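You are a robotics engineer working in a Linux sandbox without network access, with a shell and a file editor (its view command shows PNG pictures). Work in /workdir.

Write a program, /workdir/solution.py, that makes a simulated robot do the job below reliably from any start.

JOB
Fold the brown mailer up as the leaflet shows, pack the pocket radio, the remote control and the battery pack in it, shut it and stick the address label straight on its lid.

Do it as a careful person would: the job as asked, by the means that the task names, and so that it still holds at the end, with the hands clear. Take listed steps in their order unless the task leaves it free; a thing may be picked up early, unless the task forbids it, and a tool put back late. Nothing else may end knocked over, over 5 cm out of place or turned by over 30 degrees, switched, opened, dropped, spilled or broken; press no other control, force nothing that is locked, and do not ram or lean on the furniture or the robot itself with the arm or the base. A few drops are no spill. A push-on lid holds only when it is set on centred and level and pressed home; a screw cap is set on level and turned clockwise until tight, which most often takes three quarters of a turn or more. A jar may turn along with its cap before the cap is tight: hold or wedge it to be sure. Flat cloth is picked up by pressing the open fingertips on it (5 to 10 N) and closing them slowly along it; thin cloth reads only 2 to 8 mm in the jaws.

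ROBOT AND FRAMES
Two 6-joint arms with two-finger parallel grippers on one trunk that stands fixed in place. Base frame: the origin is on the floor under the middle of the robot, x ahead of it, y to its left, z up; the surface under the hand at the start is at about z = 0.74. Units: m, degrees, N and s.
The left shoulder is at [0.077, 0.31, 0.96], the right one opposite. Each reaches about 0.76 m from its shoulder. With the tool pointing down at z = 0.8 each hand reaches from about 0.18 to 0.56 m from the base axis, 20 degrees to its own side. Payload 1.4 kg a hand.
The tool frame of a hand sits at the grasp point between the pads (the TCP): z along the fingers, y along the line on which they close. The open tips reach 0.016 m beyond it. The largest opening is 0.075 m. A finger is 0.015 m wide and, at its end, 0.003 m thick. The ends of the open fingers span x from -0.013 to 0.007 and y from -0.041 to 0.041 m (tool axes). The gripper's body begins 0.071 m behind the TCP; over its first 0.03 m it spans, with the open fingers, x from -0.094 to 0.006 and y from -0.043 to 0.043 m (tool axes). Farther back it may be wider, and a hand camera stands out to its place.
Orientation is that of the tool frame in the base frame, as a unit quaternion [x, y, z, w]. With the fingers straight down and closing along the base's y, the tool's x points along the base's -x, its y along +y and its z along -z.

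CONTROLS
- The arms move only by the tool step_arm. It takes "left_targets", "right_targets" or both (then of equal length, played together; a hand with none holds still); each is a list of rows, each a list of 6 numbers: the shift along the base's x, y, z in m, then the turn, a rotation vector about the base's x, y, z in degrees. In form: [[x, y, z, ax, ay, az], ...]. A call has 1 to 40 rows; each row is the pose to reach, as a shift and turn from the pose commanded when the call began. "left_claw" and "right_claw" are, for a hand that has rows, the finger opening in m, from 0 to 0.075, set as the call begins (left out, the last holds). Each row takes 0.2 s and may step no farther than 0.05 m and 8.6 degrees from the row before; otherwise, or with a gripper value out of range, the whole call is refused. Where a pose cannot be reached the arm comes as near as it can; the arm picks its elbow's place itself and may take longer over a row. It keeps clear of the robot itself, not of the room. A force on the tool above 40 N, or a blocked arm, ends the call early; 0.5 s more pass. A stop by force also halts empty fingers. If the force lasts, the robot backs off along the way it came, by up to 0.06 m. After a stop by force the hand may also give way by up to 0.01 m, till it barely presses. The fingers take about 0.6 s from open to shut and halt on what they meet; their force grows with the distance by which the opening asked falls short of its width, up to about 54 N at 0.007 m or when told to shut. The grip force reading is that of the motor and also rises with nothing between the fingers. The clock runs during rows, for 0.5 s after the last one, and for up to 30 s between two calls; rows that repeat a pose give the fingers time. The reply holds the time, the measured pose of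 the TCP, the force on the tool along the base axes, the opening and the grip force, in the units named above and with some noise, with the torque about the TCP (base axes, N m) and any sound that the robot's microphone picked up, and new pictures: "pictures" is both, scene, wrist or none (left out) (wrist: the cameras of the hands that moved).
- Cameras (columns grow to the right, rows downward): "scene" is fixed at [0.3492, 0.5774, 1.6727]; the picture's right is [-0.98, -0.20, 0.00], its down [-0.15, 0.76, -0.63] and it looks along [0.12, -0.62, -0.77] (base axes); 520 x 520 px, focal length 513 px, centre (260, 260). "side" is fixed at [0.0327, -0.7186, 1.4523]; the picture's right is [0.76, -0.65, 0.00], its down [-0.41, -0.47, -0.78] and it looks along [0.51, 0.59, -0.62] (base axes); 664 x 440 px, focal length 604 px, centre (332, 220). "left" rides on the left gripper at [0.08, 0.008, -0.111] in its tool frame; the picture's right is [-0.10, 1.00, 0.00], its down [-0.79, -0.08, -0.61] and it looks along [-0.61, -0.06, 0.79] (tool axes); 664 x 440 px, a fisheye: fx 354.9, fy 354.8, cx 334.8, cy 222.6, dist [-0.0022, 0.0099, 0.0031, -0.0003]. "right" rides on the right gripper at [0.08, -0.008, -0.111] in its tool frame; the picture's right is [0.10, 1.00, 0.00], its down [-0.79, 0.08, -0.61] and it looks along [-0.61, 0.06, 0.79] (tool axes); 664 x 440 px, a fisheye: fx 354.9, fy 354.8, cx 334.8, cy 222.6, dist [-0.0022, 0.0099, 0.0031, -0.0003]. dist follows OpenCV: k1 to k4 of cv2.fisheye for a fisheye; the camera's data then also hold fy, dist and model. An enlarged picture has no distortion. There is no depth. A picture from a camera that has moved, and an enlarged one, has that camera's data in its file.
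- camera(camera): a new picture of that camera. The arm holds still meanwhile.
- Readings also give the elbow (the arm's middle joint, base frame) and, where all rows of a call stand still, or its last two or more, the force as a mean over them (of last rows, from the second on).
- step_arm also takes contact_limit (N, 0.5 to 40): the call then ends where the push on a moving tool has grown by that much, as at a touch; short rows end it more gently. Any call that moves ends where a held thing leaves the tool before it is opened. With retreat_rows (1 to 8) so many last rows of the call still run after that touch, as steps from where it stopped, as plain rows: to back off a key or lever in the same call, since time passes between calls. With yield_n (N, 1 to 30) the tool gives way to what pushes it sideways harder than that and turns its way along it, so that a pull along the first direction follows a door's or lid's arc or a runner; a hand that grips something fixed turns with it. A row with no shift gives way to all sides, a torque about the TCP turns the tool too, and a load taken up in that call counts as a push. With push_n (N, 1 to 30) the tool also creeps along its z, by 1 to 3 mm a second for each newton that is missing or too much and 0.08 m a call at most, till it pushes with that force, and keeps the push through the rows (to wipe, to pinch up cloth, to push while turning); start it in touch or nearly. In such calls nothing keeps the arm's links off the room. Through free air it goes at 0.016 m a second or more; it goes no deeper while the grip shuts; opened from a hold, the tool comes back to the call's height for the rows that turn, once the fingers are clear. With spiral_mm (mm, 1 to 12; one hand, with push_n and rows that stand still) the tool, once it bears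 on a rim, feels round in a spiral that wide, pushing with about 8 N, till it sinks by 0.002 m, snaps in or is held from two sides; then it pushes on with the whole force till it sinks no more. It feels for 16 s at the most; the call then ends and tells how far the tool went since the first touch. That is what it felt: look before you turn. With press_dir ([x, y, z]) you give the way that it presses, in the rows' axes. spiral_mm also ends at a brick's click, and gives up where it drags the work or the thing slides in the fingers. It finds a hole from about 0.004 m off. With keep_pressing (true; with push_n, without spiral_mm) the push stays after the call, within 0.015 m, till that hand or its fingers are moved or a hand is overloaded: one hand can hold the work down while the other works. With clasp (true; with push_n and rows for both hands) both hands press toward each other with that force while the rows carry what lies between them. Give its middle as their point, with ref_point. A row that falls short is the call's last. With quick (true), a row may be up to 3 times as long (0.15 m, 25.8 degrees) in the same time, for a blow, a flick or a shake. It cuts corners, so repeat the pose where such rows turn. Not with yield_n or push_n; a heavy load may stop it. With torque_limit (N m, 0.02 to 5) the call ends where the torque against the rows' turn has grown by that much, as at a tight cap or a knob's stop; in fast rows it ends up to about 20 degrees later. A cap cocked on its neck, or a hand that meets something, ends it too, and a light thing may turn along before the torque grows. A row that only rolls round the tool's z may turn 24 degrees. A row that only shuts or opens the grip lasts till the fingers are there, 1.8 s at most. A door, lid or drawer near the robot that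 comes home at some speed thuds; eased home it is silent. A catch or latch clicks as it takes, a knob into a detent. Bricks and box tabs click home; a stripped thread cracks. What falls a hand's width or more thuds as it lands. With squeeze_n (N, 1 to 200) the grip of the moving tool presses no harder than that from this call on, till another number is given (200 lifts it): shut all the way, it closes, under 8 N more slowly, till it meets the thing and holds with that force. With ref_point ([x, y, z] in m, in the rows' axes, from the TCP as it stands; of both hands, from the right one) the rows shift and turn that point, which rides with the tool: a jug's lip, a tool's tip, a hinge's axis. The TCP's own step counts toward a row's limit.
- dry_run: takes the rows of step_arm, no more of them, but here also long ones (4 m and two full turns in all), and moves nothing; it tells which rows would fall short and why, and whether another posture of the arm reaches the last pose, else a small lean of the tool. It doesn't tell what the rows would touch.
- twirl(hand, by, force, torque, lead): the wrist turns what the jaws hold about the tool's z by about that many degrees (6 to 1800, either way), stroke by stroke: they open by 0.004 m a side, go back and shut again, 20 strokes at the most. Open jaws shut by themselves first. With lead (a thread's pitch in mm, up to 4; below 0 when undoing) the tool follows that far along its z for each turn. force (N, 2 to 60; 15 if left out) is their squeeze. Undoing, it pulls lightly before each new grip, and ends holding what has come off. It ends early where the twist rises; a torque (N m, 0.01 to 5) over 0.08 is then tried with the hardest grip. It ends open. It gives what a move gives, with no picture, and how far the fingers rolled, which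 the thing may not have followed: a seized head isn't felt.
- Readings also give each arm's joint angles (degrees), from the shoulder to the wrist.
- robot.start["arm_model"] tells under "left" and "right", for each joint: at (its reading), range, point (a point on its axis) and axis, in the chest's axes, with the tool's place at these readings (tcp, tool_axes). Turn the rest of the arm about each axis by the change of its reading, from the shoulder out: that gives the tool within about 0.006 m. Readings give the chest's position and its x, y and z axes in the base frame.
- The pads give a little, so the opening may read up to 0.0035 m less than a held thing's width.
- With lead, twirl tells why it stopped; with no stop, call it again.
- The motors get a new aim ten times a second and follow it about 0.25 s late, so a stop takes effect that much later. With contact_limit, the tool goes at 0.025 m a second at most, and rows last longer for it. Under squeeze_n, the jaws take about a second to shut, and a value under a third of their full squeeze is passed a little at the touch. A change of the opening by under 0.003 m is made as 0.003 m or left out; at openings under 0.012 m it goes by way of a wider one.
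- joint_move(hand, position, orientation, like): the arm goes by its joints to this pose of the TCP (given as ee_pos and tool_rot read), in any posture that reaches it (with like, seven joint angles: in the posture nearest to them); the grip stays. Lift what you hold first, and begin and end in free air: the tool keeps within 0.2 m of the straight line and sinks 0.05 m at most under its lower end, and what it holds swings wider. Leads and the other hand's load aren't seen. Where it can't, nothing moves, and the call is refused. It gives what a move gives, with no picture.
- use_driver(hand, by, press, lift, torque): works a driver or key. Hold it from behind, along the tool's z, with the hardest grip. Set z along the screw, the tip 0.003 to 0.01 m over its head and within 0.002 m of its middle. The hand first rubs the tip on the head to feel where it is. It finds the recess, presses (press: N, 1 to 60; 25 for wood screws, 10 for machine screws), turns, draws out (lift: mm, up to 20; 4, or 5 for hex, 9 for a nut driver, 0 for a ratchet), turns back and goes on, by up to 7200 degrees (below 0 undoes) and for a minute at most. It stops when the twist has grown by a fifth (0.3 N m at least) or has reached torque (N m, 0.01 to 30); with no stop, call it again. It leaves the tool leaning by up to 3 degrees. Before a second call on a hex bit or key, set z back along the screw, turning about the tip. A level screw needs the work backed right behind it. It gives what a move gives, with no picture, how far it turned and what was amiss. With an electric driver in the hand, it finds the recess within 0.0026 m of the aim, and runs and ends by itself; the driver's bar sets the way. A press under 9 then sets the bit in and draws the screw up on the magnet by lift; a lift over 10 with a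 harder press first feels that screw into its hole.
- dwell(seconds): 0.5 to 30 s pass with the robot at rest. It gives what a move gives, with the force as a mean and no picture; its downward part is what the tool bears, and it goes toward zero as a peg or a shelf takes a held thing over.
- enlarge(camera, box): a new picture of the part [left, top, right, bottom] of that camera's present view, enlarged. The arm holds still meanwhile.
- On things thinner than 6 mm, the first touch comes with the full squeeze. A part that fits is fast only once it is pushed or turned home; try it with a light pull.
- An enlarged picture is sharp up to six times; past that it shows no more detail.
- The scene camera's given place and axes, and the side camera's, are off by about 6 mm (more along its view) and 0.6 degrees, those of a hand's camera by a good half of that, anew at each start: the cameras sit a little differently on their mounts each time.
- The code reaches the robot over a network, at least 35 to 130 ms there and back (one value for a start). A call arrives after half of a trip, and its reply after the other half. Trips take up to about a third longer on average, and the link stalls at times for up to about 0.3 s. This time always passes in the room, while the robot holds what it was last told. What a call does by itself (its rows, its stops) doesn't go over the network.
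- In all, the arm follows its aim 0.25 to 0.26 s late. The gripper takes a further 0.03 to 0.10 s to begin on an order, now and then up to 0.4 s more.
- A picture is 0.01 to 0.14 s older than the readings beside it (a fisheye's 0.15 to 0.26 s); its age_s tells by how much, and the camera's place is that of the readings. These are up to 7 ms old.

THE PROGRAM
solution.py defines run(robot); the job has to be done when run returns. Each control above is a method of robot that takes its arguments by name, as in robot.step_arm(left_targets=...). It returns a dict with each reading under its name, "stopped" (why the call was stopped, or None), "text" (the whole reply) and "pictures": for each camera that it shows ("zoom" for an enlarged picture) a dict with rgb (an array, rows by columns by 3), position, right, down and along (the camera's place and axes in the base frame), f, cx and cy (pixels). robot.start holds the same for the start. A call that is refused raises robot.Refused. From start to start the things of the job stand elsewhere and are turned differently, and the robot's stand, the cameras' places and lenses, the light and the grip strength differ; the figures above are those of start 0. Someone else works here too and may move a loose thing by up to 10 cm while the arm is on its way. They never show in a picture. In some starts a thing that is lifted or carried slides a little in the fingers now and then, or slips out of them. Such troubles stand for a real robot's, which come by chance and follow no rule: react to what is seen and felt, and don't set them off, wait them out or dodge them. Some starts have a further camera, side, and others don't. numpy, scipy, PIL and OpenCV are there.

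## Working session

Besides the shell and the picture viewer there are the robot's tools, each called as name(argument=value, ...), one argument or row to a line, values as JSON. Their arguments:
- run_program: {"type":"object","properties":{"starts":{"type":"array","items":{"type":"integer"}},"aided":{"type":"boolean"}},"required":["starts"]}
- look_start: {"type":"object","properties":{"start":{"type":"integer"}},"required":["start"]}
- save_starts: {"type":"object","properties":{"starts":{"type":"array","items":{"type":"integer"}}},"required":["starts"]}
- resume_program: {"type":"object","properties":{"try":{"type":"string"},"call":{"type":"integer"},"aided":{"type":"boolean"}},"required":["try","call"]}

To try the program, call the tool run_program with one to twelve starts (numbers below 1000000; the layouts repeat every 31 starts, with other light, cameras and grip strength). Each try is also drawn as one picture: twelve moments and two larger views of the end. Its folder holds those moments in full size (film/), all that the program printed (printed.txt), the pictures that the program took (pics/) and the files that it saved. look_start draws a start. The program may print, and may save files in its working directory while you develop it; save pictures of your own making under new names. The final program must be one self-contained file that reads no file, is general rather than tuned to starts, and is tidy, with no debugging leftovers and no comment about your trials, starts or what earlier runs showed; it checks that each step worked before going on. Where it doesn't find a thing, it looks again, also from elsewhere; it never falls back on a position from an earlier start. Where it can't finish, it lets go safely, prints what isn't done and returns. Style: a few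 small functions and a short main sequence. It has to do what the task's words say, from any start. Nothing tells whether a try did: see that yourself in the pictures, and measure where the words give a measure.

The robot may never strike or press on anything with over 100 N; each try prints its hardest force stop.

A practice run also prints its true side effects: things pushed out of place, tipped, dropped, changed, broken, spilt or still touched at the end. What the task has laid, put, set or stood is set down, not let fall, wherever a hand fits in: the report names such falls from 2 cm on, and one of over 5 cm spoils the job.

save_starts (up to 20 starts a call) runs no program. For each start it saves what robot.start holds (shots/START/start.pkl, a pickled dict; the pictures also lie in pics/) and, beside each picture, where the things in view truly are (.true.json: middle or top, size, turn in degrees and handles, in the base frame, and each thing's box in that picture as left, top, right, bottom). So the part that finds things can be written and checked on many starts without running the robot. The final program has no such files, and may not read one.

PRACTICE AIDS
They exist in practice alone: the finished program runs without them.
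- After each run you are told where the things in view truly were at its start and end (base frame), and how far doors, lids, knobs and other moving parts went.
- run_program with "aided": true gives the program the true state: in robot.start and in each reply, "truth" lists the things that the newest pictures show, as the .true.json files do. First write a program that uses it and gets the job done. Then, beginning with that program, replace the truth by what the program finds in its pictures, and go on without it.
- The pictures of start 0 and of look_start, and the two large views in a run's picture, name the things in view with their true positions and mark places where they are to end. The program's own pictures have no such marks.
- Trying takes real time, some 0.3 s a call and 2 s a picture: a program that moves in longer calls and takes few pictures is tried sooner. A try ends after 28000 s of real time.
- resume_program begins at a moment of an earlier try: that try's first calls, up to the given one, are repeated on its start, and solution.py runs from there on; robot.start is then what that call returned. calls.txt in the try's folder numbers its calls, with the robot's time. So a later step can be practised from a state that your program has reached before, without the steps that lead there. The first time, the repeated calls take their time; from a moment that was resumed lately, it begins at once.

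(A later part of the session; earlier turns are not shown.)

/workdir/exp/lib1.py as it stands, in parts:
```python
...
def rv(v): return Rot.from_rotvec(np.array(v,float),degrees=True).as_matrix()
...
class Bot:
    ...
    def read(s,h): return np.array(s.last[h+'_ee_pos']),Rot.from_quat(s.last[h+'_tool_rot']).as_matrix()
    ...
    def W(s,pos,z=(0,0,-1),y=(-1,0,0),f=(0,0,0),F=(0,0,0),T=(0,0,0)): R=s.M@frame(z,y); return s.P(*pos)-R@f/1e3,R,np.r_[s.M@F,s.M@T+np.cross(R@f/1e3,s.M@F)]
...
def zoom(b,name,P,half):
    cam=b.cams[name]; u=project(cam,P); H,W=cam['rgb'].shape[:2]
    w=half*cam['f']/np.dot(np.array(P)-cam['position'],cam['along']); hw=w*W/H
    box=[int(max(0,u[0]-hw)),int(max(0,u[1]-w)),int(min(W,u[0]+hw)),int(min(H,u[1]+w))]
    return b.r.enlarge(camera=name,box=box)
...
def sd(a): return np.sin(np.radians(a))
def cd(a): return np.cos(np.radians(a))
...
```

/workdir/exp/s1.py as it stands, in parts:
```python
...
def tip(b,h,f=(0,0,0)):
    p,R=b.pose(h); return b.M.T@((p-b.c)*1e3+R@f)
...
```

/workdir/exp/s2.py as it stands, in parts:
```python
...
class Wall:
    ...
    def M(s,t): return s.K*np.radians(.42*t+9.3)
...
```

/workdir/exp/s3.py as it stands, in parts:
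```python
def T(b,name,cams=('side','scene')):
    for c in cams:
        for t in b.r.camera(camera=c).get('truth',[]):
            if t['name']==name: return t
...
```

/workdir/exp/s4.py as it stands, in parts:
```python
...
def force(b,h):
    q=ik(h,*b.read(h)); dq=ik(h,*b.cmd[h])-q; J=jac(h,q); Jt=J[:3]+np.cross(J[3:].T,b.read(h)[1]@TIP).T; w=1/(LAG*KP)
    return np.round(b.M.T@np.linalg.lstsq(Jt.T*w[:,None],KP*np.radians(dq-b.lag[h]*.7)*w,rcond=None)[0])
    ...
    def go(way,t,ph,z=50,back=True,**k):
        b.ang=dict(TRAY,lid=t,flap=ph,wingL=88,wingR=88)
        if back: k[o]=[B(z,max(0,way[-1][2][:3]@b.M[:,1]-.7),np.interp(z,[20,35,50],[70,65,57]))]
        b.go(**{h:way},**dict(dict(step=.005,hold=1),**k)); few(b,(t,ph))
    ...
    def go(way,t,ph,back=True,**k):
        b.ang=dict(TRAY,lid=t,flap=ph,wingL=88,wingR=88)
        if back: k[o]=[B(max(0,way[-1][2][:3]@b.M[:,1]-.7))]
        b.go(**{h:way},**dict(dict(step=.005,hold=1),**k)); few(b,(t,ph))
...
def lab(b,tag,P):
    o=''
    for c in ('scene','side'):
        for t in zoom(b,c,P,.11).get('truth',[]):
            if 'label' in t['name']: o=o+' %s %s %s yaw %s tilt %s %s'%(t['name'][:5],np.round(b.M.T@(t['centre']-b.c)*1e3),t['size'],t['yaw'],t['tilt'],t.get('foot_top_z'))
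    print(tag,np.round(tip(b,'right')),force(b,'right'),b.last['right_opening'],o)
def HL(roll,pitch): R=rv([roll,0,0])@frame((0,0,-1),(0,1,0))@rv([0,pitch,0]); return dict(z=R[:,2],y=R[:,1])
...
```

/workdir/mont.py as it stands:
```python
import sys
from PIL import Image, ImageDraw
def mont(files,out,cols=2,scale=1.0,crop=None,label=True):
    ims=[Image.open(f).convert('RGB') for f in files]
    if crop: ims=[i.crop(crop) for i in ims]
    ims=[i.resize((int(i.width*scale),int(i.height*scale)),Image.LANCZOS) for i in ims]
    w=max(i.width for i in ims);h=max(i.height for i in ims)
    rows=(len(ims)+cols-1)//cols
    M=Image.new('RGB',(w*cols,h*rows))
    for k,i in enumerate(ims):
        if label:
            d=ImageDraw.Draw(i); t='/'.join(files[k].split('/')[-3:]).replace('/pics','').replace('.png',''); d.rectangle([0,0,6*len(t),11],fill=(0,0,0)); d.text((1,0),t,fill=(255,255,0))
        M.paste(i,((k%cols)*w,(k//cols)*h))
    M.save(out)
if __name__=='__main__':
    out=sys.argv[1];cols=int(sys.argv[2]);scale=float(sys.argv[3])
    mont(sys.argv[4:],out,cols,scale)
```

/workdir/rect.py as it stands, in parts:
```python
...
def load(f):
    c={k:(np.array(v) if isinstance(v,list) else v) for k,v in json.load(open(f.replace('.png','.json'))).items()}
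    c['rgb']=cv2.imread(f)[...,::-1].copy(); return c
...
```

```bash
cd /workdir; cat exp/s4.py; cat exp/e45.py; ls runs/096_start14 runs/096_start14/pics | head -60
```

```text
def HH(sg,pitch,roll=0): R=rv([roll,0,0])@frame((0,0,-1),(0,-sg,0))@rv([0,pitch,0]); return dict(z=R[:,2],y=R[:,1])
def force(b,h):
    q=ik(h,*b.read(h)); dq=ik(h,*b.cmd[h])-q; J=jac(h,q); Jt=J[:3]+np.cross(J[3:].T,b.read(h)[1]@TIP).T; w=1/(LAG*KP)
    return np.round(b.M.T@np.linalg.lstsq(Jt.T*w[:,None],KP*np.radians(dq-b.lag[h]*.7)*w,rcond=None)[0])
def few(b,tag,keys=('tuck flap','lid')):
    A={}
    for c in ('side','scene'):
        for t in zoom(b,c,b.P(0,0,60),.2).get('truth',[]):
            if t['name'][13:] in keys: A[t['name'][13:16]]=round(t['now'])
            if t['name']=='brown mailer': A['M']=(*np.round(b.M.T@(t['centre']-b.c)*1e3).astype(int).tolist(),t['yaw'])
    print(tag,'R',np.round(tip(b,'right')),force(b,'right'),'L',np.round(tip(b,'left')),force(b,'left'),A)
def shut(b,X=-4):
    h,o='right','left'; W=b.W; H=lambda pitch,roll=0:HH(1,pitch,roll)
    def P(t,ph,off=0,N=0,d=50,roll=14):
        a=t+ph; u=np.array([0,-sd(a),cd(a)]); n=np.array([0,cd(a),sd(a)])
        return W(lidpt(t,X,105,0)+u*d+n*(3+off),F=-n*N,**H(-25,roll))
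    B=lambda z,F=0,Y=57:W((0,Y,z),F=(0,-F,0),**HH(-1,np.interp(z,[30,50],[-48,-38]),np.interp(z,[30,50],[0,-9])))
    def go(way,t,ph,z=50,back=True,**k):
        b.ang=dict(TRAY,lid=t,flap=ph,wingL=88,wingR=88)
        if back: k[o]=[B(z,max(0,way[-1][2][:3]@b.M[:,1]-.7),np.interp(z,[20,35,50],[70,65,57]))]
        b.go(**{h:way},**dict(dict(step=.005,hold=1),**k)); few(b,(t,ph))
    go([P(t,ph,0,N) for t,ph,N in ((57,0,0),(70,2,1),(80,4,2),(88,8,3),(88,20,4),(88,32,5),(87,46,6))],87,46,step=.008,hold=8)
    go([P(88,22),P(70,22),P(60,20,12),W((X,-125,150),**H(-25,15))],60,24,step=.012)
    E=lambda Y,z,F,roll=20,pitch=-22:W((X,Y,z),F=(0,F,-.1*F),**H(pitch,roll))
    go([E(-125,98,0),E(-108,98,0)],64,24,step=.012)
    go([E(-100,94,5),E(-88,86,6)],62,55); go([E(-72,80,5.5),E(-56,78,5)],50,95); go([E(-42,78,4.5),E(-34,78,4.5)],45,120,hold=8)
    go([E(-50,80,2),E(-75,95,0),E(-105,125,0),E(-80,185,0,10)],40,65,step=.012)
    L=lambda t,off=0,F=0,roll=6,X=X:W(lidpt(t,X,90,-4-off),F=(0,-F*cd(t),-F*sd(t)),**H(-25 if X<20 else -35,roll))
    go([L(30,12,0,16,65),L(32,0,0,16,65),L(50,0,1.5,16,65)],50,65,step=.01)
    G=lambda t,ph,off=0,N=0:P(t,ph,off,N,d=42,roll=26)
    go([L(50,15,0,16,65),G(50,40,12),G(50,65),G(50,85,0,1.5),G(50,100,0,2.5),G(50,116,0,3)],50,116,step=.008)
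    go([W((X,-44,86),F=(0,3,-.5),**H(-25,27))],57,114,z=40)
    go([W((X,-44,79),F=(0,3,-.5),**H(-25,28))],64,110,z=30)
    go([W((X,-46,77),F=(0,3,-.5),**H(-25,28))],70,105,z=22)
    go([W((X,-70,85),**H(-25,26)),W((X,-80,140),**H(-25,15))],70,100,z=22,step=.012)
    b.go(left=[B(24,0,85),W((-50,85,100),**HH(-1,-38,-9)),W((-200,60,140),**HH(-1,-38,-9))],step=.02); few(b,'free')
    go([L(66,15),L(70,0,1),L(80,0,2),L(90,0,3)],90,90,back=False,step=.008); go([L(90,0,10)],90,90,back=False,hold=10)
    go([L(90),L(90,50)],90,90,back=False,step=.01,hold=10)
def fork(b,t=41,X=12,XL=0,d=34,w=40,roll=28,pitch=-35):
    h,o='right','left'; W=b.W; H=lambda pitch,roll=0:HH(1,pitch,roll)
    def P(t,ph,off=0,N=0,T=0):
        a=t+ph; u=np.array([0,-sd(a),cd(a)]); n=np.array([0,cd(a),sd(a)]); R=frame(**H(pitch,roll))
        return W(lidpt(t,X,105,0)+u*d+n*(1.4+off),F=-n*N+u*T,f=np.array([5,w/2,0]),**H(pitch,roll))
    B=lambda F=0,Y=58:W((XL,Y,50),F=(0,-F,0),**HH(-1,-42,-14))
    def go(way,t,ph,back=True,**k):
        b.ang=dict(TRAY,lid=t,flap=ph,wingL=88,wingR=88)
        if back: k[o]=[B(max(0,way[-1][2][:3]@b.M[:,1]-.7))]
        b.go(**{h:way},**dict(dict(step=.005,hold=1),**k)); few(b,(t,ph))
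    go([P(t,50,25),P(t,58,6)],t,63,step=.012,right_claw=w/1e3)
    go([P(t,63),P(t,75,0,2),P(t,90,0,3.5,-1)],t,90); go([P(t+2,105,0,4.5),P(t+4,120,0,5)],t+4,120)
    go([P(55,120,0,5,1.5)],55,120); go([P(66,114,0,4.5,2)],66,114)
    go([P(66,114,14),P(50,90,30)],66,100,step=.012)
    b.go(left=[B(0,75),W((-50,85,100),**HH(-1,-38,-9)),W((-200,60,140),**HH(-1,-38,-9))],step=.02,right=[b.aim[h]],right_claw=0); few(b,'free')
    L=lambda t,off=0,F=0:W(lidpt(t,0,90,-4-off),F=(0,-F*cd(t),-F*sd(t)),**H(-25,6))
    go([L(62,20),L(70,0,1),L(80,0,2),L(90,0,3)],90,90,back=False,step=.008); go([L(90,0,10)],90,90,back=False,hold=10)
    go([L(90),L(90,50)],90,90,back=False,step=.01,hold=10)
def lab(b,tag,P):
    o=''
    for c in ('scene','side'):
        for t in zoom(b,c,P,.11).get('truth',[]):
            if 'label' in t['name']: o=o+' %s %s %s yaw %s tilt %s %s'%(t['name'][:5],np.round(b.M.T@(t['centre']-b.c)*1e3),t['size'],t['yaw'],t['tilt'],t.get('foot_top_z'))
    print(tag,np.round(tip(b,'right')),force(b,'right'),b.last['right_opening'],o)
def HL(roll,pitch): R=rv([roll,0,0])@frame((0,0,-1),(0,1,0))@rv([0,pitch,0]); return dict(z=R[:,2],y=R[:,1])
def pick_label(b,roll=68,pitch=20):
    b.c=np.array([.449,-.428,.815]); b.M=rv([0,0,-71]); W=b.W; H=HL(roll,pitch)
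    b.go(right=[W((-40,-60,110),**HL(40,20)),W((0,-62,40),**H),W((0,-60,-2),**H)],right_claw=.026)
    b.go(right=[W((0,-32,-2),**H)],step=.008); lab(b,'in',b.c); b.r.camera(camera='right')
    b.go(right=[W((0,-32,-2),**H)],right_claw=0,squeeze_n=200,hold=4); lab(b,'shut',b.c)
    b.go(right=[W((0,-32,20),**H)],step=.005); lab(b,'20',b.c)
    b.go(right=[W((0,-28,50),**H)],step=.005); lab(b,'50',b.c)
    b.go(right=[W((0,-20,100),**H)],step=.008,hold=5); lab(b,'100',b.c+[0,0,.05]); b.r.camera(camera='right')
FROM='094'
def run(robot):
    b=start14(robot); b.locate()
    b.go(right=[b.W((150,-40,150),z=(0,.2,-1),y=(-1,0,0)),b.W((300,-20,170),**HL(25,20))],right_claw=.026)
    pick_label(b)
runs/096_start14:
calls.txt
film
film.png
pics
printed.txt
solution.py
state.pkl

runs/096_start14/pics:
525_zoom.json
525_zoom.png
526_zoom.json
526_zoom.png
530_zoom.json
530_zoom.png
531_zoom.json
531_zoom.png
532_right.json
532_right.png
534_zoom.json
534_zoom.png
535_zoom.json
535_zoom.png
537_zoom.json
537_zoom.png
538_zoom.json
538_zoom.png
540_zoom.json
540_zoom.png
541_zoom.json
541_zoom.png
543_zoom.json
543_zoom.png
544_zoom.json
544_zoom.png
545_right.json
545_right.png
```

```bash
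cd /workdir; cat runs/096_start14/printed.txt; python3 mont.py v/a.png 3 0.8 runs/096_start14/pics/530_zoom.png runs/096_start14/pics/531_zoom.png runs/096_start14/pics/532_right.png runs/096_start14/pics/535_zoom.png runs/096_start14/pics/541_zoom.png runs/096_start14/pics/545_right.png
```

```text
in [ -4. -34.  -4.] [1. 1. 0.] 0.026  addre [0. 0. 0.] [0.1, 0.091, 0.0] yaw -71.0 tilt 0 [0.814, 0.816] label [  0.  38. -38.] [0.12, 0.118, 0.075] yaw -71.0 tilt 0 [0.74, 0.815] addre [0. 0. 0.] [0.1, 0.091, 0.0] yaw -71.0 tilt 0 [0.814, 0.816] label [  0.  38. -38.] [0.12, 0.118, 0.075] yaw -71.0 tilt 0 [0.74, 0.815]
shut [ -4. -32.   8.] [ 2.  3. -2.] 0.0003  addre [0. 0. 5.] [0.1, 0.091, 0.0] yaw -71.0 tilt 0 [0.814, 0.826] label [  0.  38. -38.] [0.12, 0.118, 0.075] yaw -71.0 tilt 0 [0.74, 0.815] addre [0. 0. 5.] [0.1, 0.091, 0.0] yaw -71.0 tilt 0 [0.814, 0.826] label [  0.  38. -38.] [0.12, 0.118, 0.075] yaw -71.0 tilt 0 [0.74, 0.815]
20 [ -4. -33.  10.] [-1. -2.  2.] 0.0003  addre [0. 0. 6.] [0.1, 0.091, 0.0] yaw -71.0 tilt 0 [0.814, 0.827] label [  0.  38. -38.] [0.12, 0.118, 0.075] yaw -71.0 tilt 0 [0.74, 0.815] addre [0. 0. 6.] [0.1, 0.091, 0.0] yaw -71.0 tilt 0 [0.814, 0.827] label [  0.  38. -38.] [0.12, 0.118, 0.075] yaw -71.0 tilt 0 [0.74, 0.815]
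50 [ -5. -33.  13.] [-1. -7.  9.] 0.0003  addre [-1. -1.  8.] [0.1, 0.091, 0.0] yaw -72.0 tilt 0 [0.814, 0.831] label [  0.  37. -38.] [0.12, 0.118, 0.075] yaw -72.0 tilt 0 [0.74, 0.815] addre [-1. -1.  8.] [0.1, 0.091, 0.0] yaw -72.0 tilt 0 [0.814, 0.831] label [  0.  37. -38.] [0.12, 0.118, 0.075] yaw -72.0 tilt 0 [0.74, 0.815]
100 [ -6. -33.  38.] [-0. -5. 15.] 0.0003  addre [-2. -2. 25.] [0.1, 0.091, 0.0] yaw -72.0 tilt 12 [0.824, 0.856] label [ -0.  27. -26.] [0.12, 0.118, 0.075] yaw -72.0 tilt 12 [0.74, 0.838] addre [-2. -2. 25.] [0.1, 0.091, 0.0] yaw -72.0 tilt 12 [0.824, 0.856] label [ -0.  27. -26.] [0.12, 0.118, 0.075] yaw -72.0 tilt 12 [0.74, 0.838]
```

View /workdir/v/a.png

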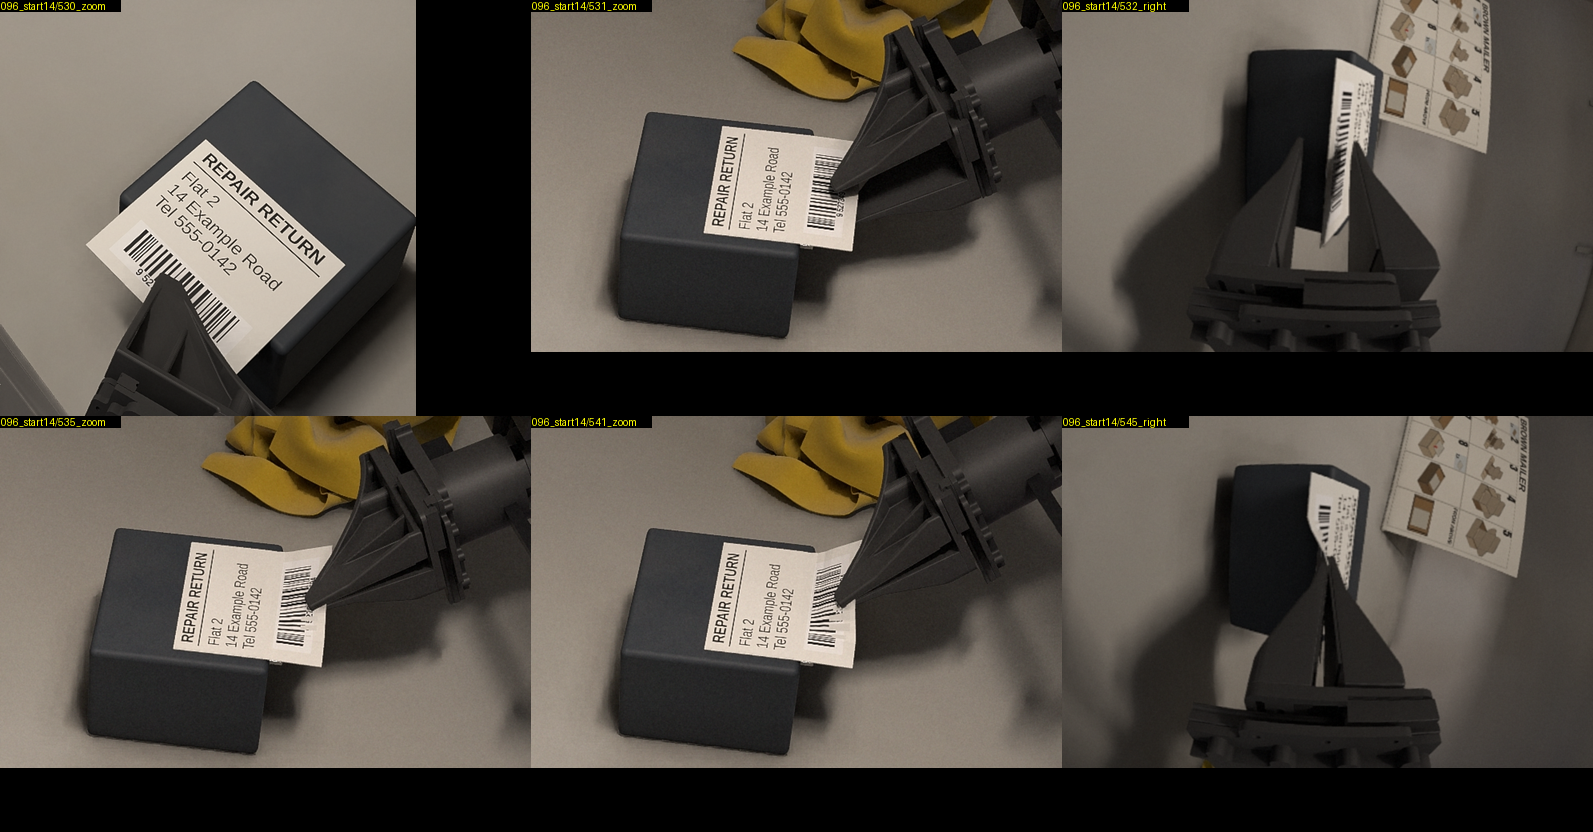

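```bash
cd /workdir; cat >> exp/s4.py <<'EOF'
def pick_label(b,roll=68,pitch=20):
    b.c=np.array([.449,-.428,.815]); b.M=rv([0,0,-71]); W=b.W; H=HL(roll,pitch)
    P=lambda r,s=0,a=None,d=13:W((0,-22+s-d*sd(r)-s*sd(r if a is None else a),d*cd(r)+s*cd(r if a is None else a)),**HL(r,pitch))
    b.go(right=[W((-40,-60,110),**HL(40,20)),W((0,-62,40),**H),W((0,-60,8),**H)],right_claw=.026)
    b.go(right=[P(roll)],step=.008)
    b.go(right=[P(roll)],right_claw=0,squeeze_n=200,hold=4); lab(b,'shut',b.c)
    for r,s in ((35,0),(0,2),(-15,12),(-15,25),(-15,45),(-10,70),(0,95)):
        b.go(right=[P(r,s)],step=.005,turn=4,hold=2); lab(b,(r,s),b.c+[0,0,.03])
    b.r.camera(camera='right')
EOF
cat exp/e45.py > exp/e46.py; ./mk e46 453
```

```text
Traceback (most recent call last):
RuntimeError: reach right [ -0. -12.  20.] [-27.5246  62.3625  46.458   89.349   81.3173  40.3834]
```

```bash
cd /workdir; python3 - <<'EOF'
s=open('exp/s4.py').read()
s=s.replace("""for r,s in ((35,0),(0,2),(-15,12),(-15,25),(-15,45),(-10,70),(0,95)):
        b.go(right=[P(r,s)]""","""for r,s,a in ((40,0,40),(12,2,10),(10,12,0),(15,25,0),(20,45,10),(25,70,20),(30,95,30)):
        b.go(right=[P(r,s,a)]""")
open('exp/s4.py','w').write(s)
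EOF
./mk e46 453
```

```text
dry ok 30 calls
```

resume_program(
  try="runs/094_start14",
  call=453,
  aided=true,
)

```text
start 14: the program ran to its end; ended at 579 s after 30 calls; force stops 0; side effects: none; picture: runs/097_start14/film.png
truly, at the start (base frame, m): brown mailer middle [0.376, -0.081, 0.741], turned -82.0 degrees; pocket radio middle [0.334, 0.216, 0.748], turned -82.0 degrees; brown mailer inside top [0.38, -0.08, 0.743], turned -82.0 degrees; remote control middle [0.462, 0.275, 0.748], turned -116.0 degrees; battery pack middle [0.545, 0.192, 0.748], turned -96.0 degrees; address label middle [0.449, -0.428, 0.815], turned -71.0 degrees; brown mailer front wall middle [0.289, -0.093, 0.741], turned to 0.0 degrees (shut 90.0, open 0.0); brown mailer right front ear middle [0.306, -0.21, 0.741], turned to -0.0 degrees (shut 90.0, open 0.0); brown mailer right outer wall middle [0.393, -0.212, 0.741], turned to -0.0 degrees (shut 90.0, open 0.0); brown mailer left front ear middle [0.274, 0.025, 0.741], turned to -0.0 degrees (shut 90.0, open 0.0); brown mailer right wall top middle [0.398, -0.249, 0.741], turned to 0.0 degrees (shut 90.0, open 0.0); brown mailer back wall middle [0.463, -0.069, 0.741], turned to -0.0 degrees (shut 90.0, open 0.0); brown mailer left outer wall middle [0.358, 0.05, 0.741], turned to -0.0 degrees (shut 90.0, open 0.0); brown mailer right back ear middle [0.477, -0.187, 0.741], turned to 0.0 degrees (shut 90.0, open 0.0); brown mailer right inner wall middle [0.403, -0.286, 0.741], turned to 0.0 degrees (shut 90.0, open 0.0); brown mailer left wall top middle [0.353, 0.087, 0.741], turned to 0.0 degrees (shut 90.0, open 0.0)
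truly, at the end (base frame, m): battery pack middle [0.566, 0.188, 0.748], turned -98.0 degrees; address label middle [0.468, -0.422, 0.847], turned -71.0 degrees; label feeder middle [0.495, -0.413, 0.79], turned -71.0 degrees; brown mailer left wall top middle [0.394, 0.086, 0.809], turned to 92.1 degrees (shut 90.0, open 0.0); brown mailer left outer wall middle [0.394, 0.089, 0.776], turned to 89.6 degrees (shut 90.0, open 0.0); brown mailer left inner wall middle [0.395, 0.082, 0.776], turned to 87.3 degrees (shut 90.0, open 0.0); brown mailer lid middle [0.4, -0.009, 0.807], turned to 91.4 degrees (shut 90.0, open 0.0); brown mailer back wall middle [0.453, -0.007, 0.776], turned to 91.1 degrees (shut 90.0, open 0.0); duster middle [0.495, -0.672, 0.761], its own corners [[0.571, -0.62, 0.741], [0.575, -0.698, 0.741], [0.419, -0.707, 0.741], [0.524, -0.63, 0.768]], 23% lying open; brown mailer front wall middle [0.345, -0.012, 0.775], turned to 89.3 degrees (shut 90.0, open 0.0); brown mailer right wall top middle [0.405, -0.104, 0.81], turned to 85.4 degrees (shut 90.0, open 0.0); brown mailer right lid wing middle [0.406, -0.097, 0.782], turned to 89.1 degrees (shut 90.0, open 0.0); brown mailer right inner wall middle [0.404, -0.101, 0.777], turned to 94.0 degrees (shut 90.0, open 0.0); brown mailer right outer wall middle [0.405, -0.108, 0.776], turned to 89.6 degrees (shut 90.0, open 0.0); teal shorts middle [0.589, 0.509, 0.776], its own corners (two of the hem, then the upper outer ends) [[0.539, 0.521, 0.741], [0.545, 0.403, 0.741], [0.655, 0.391, 0.744], [0.677, 0.54, 0.742]], the middle of its top edge [0.609, 0.433, 0.741], 18% lying open
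truly, parts that move: brown mailer front wall turns from 90 (shut) to 0 (open) degrees: 0 at the start, 0 to 89.3 on the way, 89.3 at the end; brown mailer right front ear turns from 90 (shut) to 0 (open) degrees: -0 at the start, -0 to 89.5 on the way, 89.5 at the end; brown mailer right outer wall turns from 90 (shut) to 0 (open) degrees: -0 at the start, -0 to 89.6 on the way, 89.6 at the end; brown mailer left front ear turns from 90 (shut) to 0 (open) degrees: -0 at the start, -0 to 89.5 on the way, 89.5 at the end; brown mailer right wall top turns from 90 (shut) to 0 (open) degrees: 0 at the start, 0 to 85.4 on the way, 85.4 at the end; brown mailer back wall turns from 90 (shut) to 0 (open) degrees: -0 at the start, -0 to 91.1 on the way, 91.1 at the end; brown mailer left outer wall turns from 90 (shut) to 0 (open) degrees: -0 at the start, -0 to 89.6 on the way, 89.6 at the end; brown mailer right back ear turns from 90 (shut) to 0 (open) degrees: 0 at the start, 0 to 0 on the way, 0 at the end
1.0 tilt 0 [0.74, 0.815] addre [0. 0. 5.] [0.1, 0.091, 0.0] yaw -71.0 tilt 0 [0.814, 0.826] label [  0.  38. -38.] [0.12, 0.118, 0.075] yaw -71.0 tilt 0 [0.74, 0.815]
(40, 0) [ -4. -29.  17.] [ 1.  1. -2.] 0.0  addre [-1.  0. 11.] [0.1, 0.091, 0.0] yaw -71.0 tilt 0 [0.814, 0.838] label [  0.  38. -38.] [0.12, 0.118, 0.075] yaw -71.0 tilt 0 [0.74, 0.815] addre [-1.  0. 11.] [0.1, 0.091, 0.0] yaw -71.0 tilt 0 [0.814, 0.838] label [  0.  38. -38.] [0.12, 0.118, 0.075] yaw -71.0 tilt 0 [0.74, 0.815]
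(12, 2) [ -4. -21.  21.] [ 1. -0. -2.] 0.0  addre [-3.  1. 15.] [0.1, 0.091, 0.0] yaw -71.0 tilt 0 [0.814, 0.845] label [  0.  38. -38.] [0.12, 0.118, 0.075] yaw -71.0 tilt 0 [0.74, 0.815] addre [-3.  1. 15.] [0.1, 0.091, 0.0] yaw -71.0 tilt 0 [0.814, 0.845] label [  0.  38. -38.] [0.12, 0.118, 0.075] yaw -71.0 tilt 0 [0.74, 0.815]
(10, 12) [ -4. -19.  21.] [1. 1. 1.] 0.0  addre [-4.  1. 15.] [0.1, 0.091, 0.0] yaw -71.0 tilt 0 [0.814, 0.846] label [  0.  38. -38.] [0.12, 0.118, 0.075] yaw -71.0 tilt 0 [0.74, 0.815] addre [-4.  1. 15.] [0.1, 0.091, 0.0] yaw -71.0 tilt 0 [0.814, 0.846] label [  0.  38. -38.] [0.12, 0.118, 0.075] yaw -71.0 tilt 0 [0.74, 0.815]
(15, 25) [ -3. -19.  23.] [1. 3. 5.] 0.0  addre [-4.  1. 15.] [0.1, 0.091, 0.0] yaw -71.0 tilt 0 [0.814, 0.846] label [  0.  38. -38.] [0.12, 0.118, 0.075] yaw -71.0 tilt 0 [0.74, 0.815] addre [-4.  1. 15.] [0.1, 0.091, 0.0] yaw -71.0 tilt 0 [0.814, 0.846] label [  0.  38. -38.] [0.12, 0.118, 0.075] yaw -71.0 tilt 0 [0.74, 0.815]
(20, 45) [ -3. -18.  26.] [2. 4. 9.] 0.0  addre [-4.  1. 15.] [0.1, 0.091, 0.0] yaw -71.0 tilt 0 [0.814, 0.846] label [  0.  38. -38.] [0.12, 0.118, 0.075] yaw -71.0 tilt 0 [0.74, 0.815] addre [-4.  1. 15.] [0.1, 0.091, 0.0] yaw -71.0 tilt 0 [0.814, 0.846] label [  0.  38. -38.] [0.12, 0.118, 0.075] yaw -71.0 tilt 0 [0.74, 0.815]
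(25, 70) [ -3. -11.  37.] [ 2.  4. 11.] 0.0  addre [-3. 10. 24.] [0.1, 0.091, 0.0] yaw -71.0 tilt 6 [0.82, 0.857] label [  1.  42. -31.] [0.12, 0.118, 0.075] yaw -71.0 tilt 6 [0.74, 0.827] addre [-3. 10. 24.] [0.1, 0.091, 0.0] yaw -71.0 tilt 6 [0.82, 0.857] label [  1.  42. -31.] [0.12, 0.118, 0.075] yaw -71.0 tilt 6 [0.74, 0.827]
(30, 95) [-2. -2. 54.] [ 1.  1. 12.] 0.0  addre [ 1. 21. 32.] [0.1, 0.091, 0.0] yaw -71.0 tilt 14 [0.825, 0.869] label [  1.  48. -24.] [0.12, 0.118, 0.075] yaw -71.0 tilt 14 [0.74, 0.841] addre [ 1. 21. 32.] [0.1, 0.091, 0.0] yaw -71.0 tilt 14 [0.825, 0.869] label [  1.  48. -24.] [0.12, 0.118, 0.075] yaw -71.0 tilt 14 [0.74, 0.841]
```

```bash
cd /workdir; ls runs/097_start14/pics/*.png | tail -16; python3 mont.py v/a.png 3 0.8 $(ls runs/097_start14/pics/*zoom.png | tail -16 | sed -n '4p;8p;12p;15p;16p') runs/097_start14/pics/*right.png; cat shots/14/pics/000_side.true.json | python3 -c "
import json,sys
for t in json.load(sys.stdin):
    if 'label' in str(t): print(t)
"
```

```text
runs/097_start14/pics/532_zoom.png
runs/097_start14/pics/534_zoom.png
runs/097_start14/pics/535_zoom.png
runs/097_start14/pics/537_zoom.png
runs/097_start14/pics/538_zoom.png
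runs/097_start14/pics/540_zoom.png
runs/097_start14/pics/541_zoom.png
runs/097_start14/pics/543_zoom.png
runs/097_start14/pics/544_zoom.png
runs/097_start14/pics/546_zoom.png
runs/097_start14/pics/547_zoom.png
runs/097_start14/pics/550_zoom.png
runs/097_start14/pics/551_zoom.png
runs/097_start14/pics/553_zoom.png
runs/097_start14/pics/554_zoom.png
runs/097_start14/pics/555_right.png
```

View /workdir/v/a.png

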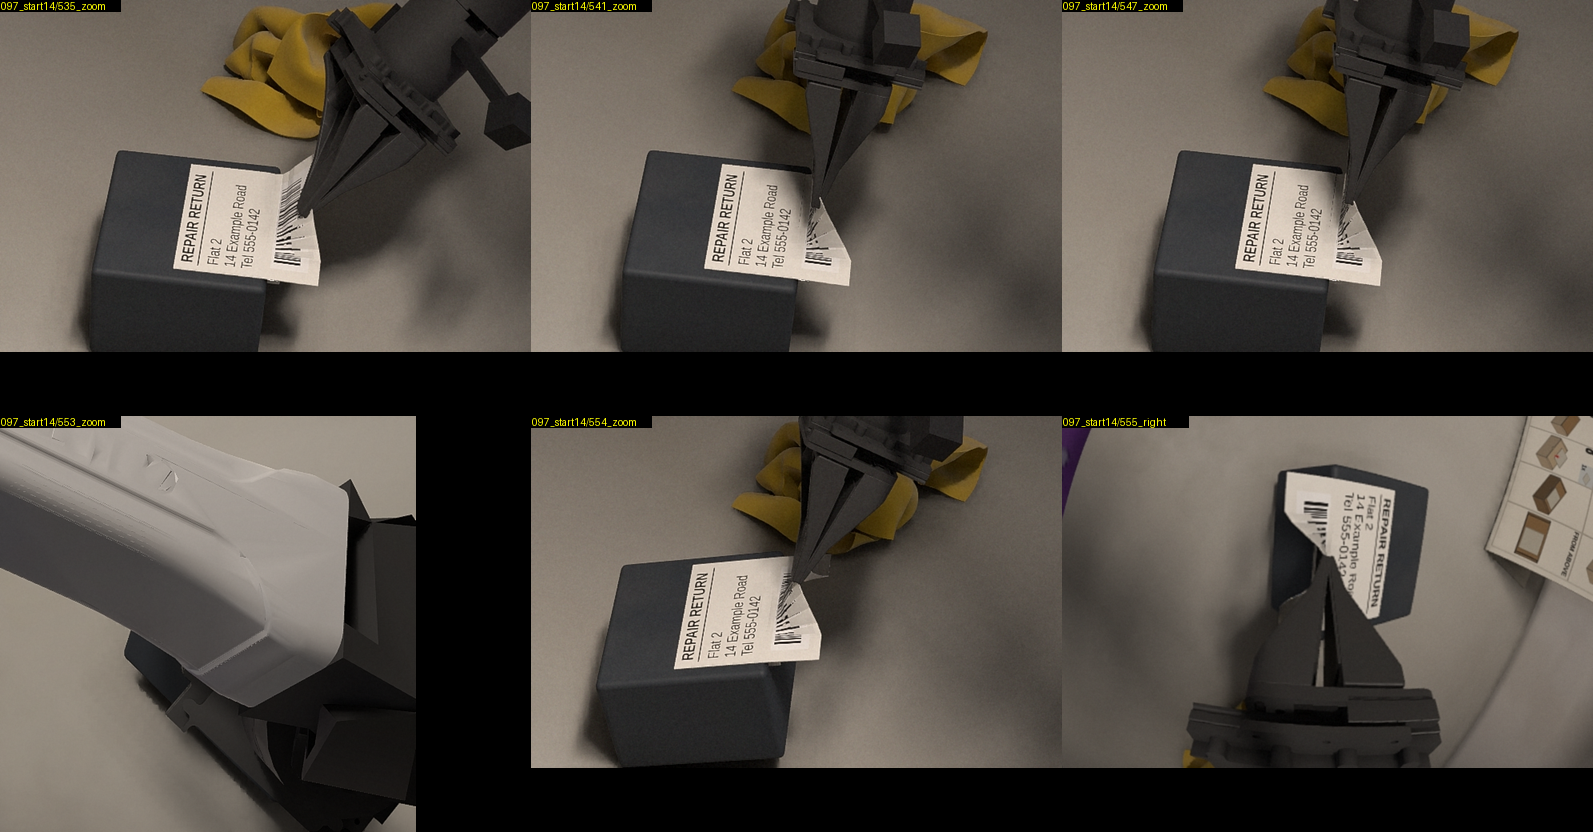

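```bash
cd /workdir; cat >> exp/s4.py <<'EOF'
def lab(b,tag,P):
    o={}
    for c in ('side',):
        for t in zoom(b,c,P,.11).get('truth',[]):
            if 'label' in t['name']: o[t['name'][:5]]='%s y%s t%s %s'%(np.round(b.M.T@(t['centre']-b.c)*1e3),t['yaw'],t['tilt'],t.get('foot_top_z'))
    print(tag,np.round(tip(b,'right')),force(b,'right'),b.last['right_opening'],b.last.get('heard'),o)
def pick_label(b,roll=75,pitch=20):
    b.c=np.array([.449,-.428,.815]); b.M=rv([0,0,-71]); W=b.W; H=HL(roll,pitch)
    P=lambda s=0,z=0,r=roll,d=13:W((0,-22-s-d*sd(r),d*cd(r)+z),**HL(r,pitch))
    b.go(right=[W((-40,-60,110),**HL(40,20)),W((0,-55,40),**H),W((0,-55,8),**H)],right_claw=.026)
    b.go(right=[P()],step=.008)
    b.go(right=[P()],right_claw=0,squeeze_n=200,hold=4); lab(b,'shut',b.c)
    for s,z in ((8,0),(16,0),(25,3),(35,10),(40,40),(30,80)):
        b.go(right=[P(s,z)],step=.004,turn=4,hold=2); lab(b,(s,z),b.c+[0,0,.02])
    b.r.camera(camera='right')
EOF
./mk e46 453
```

```text
dry ok 20 calls
```

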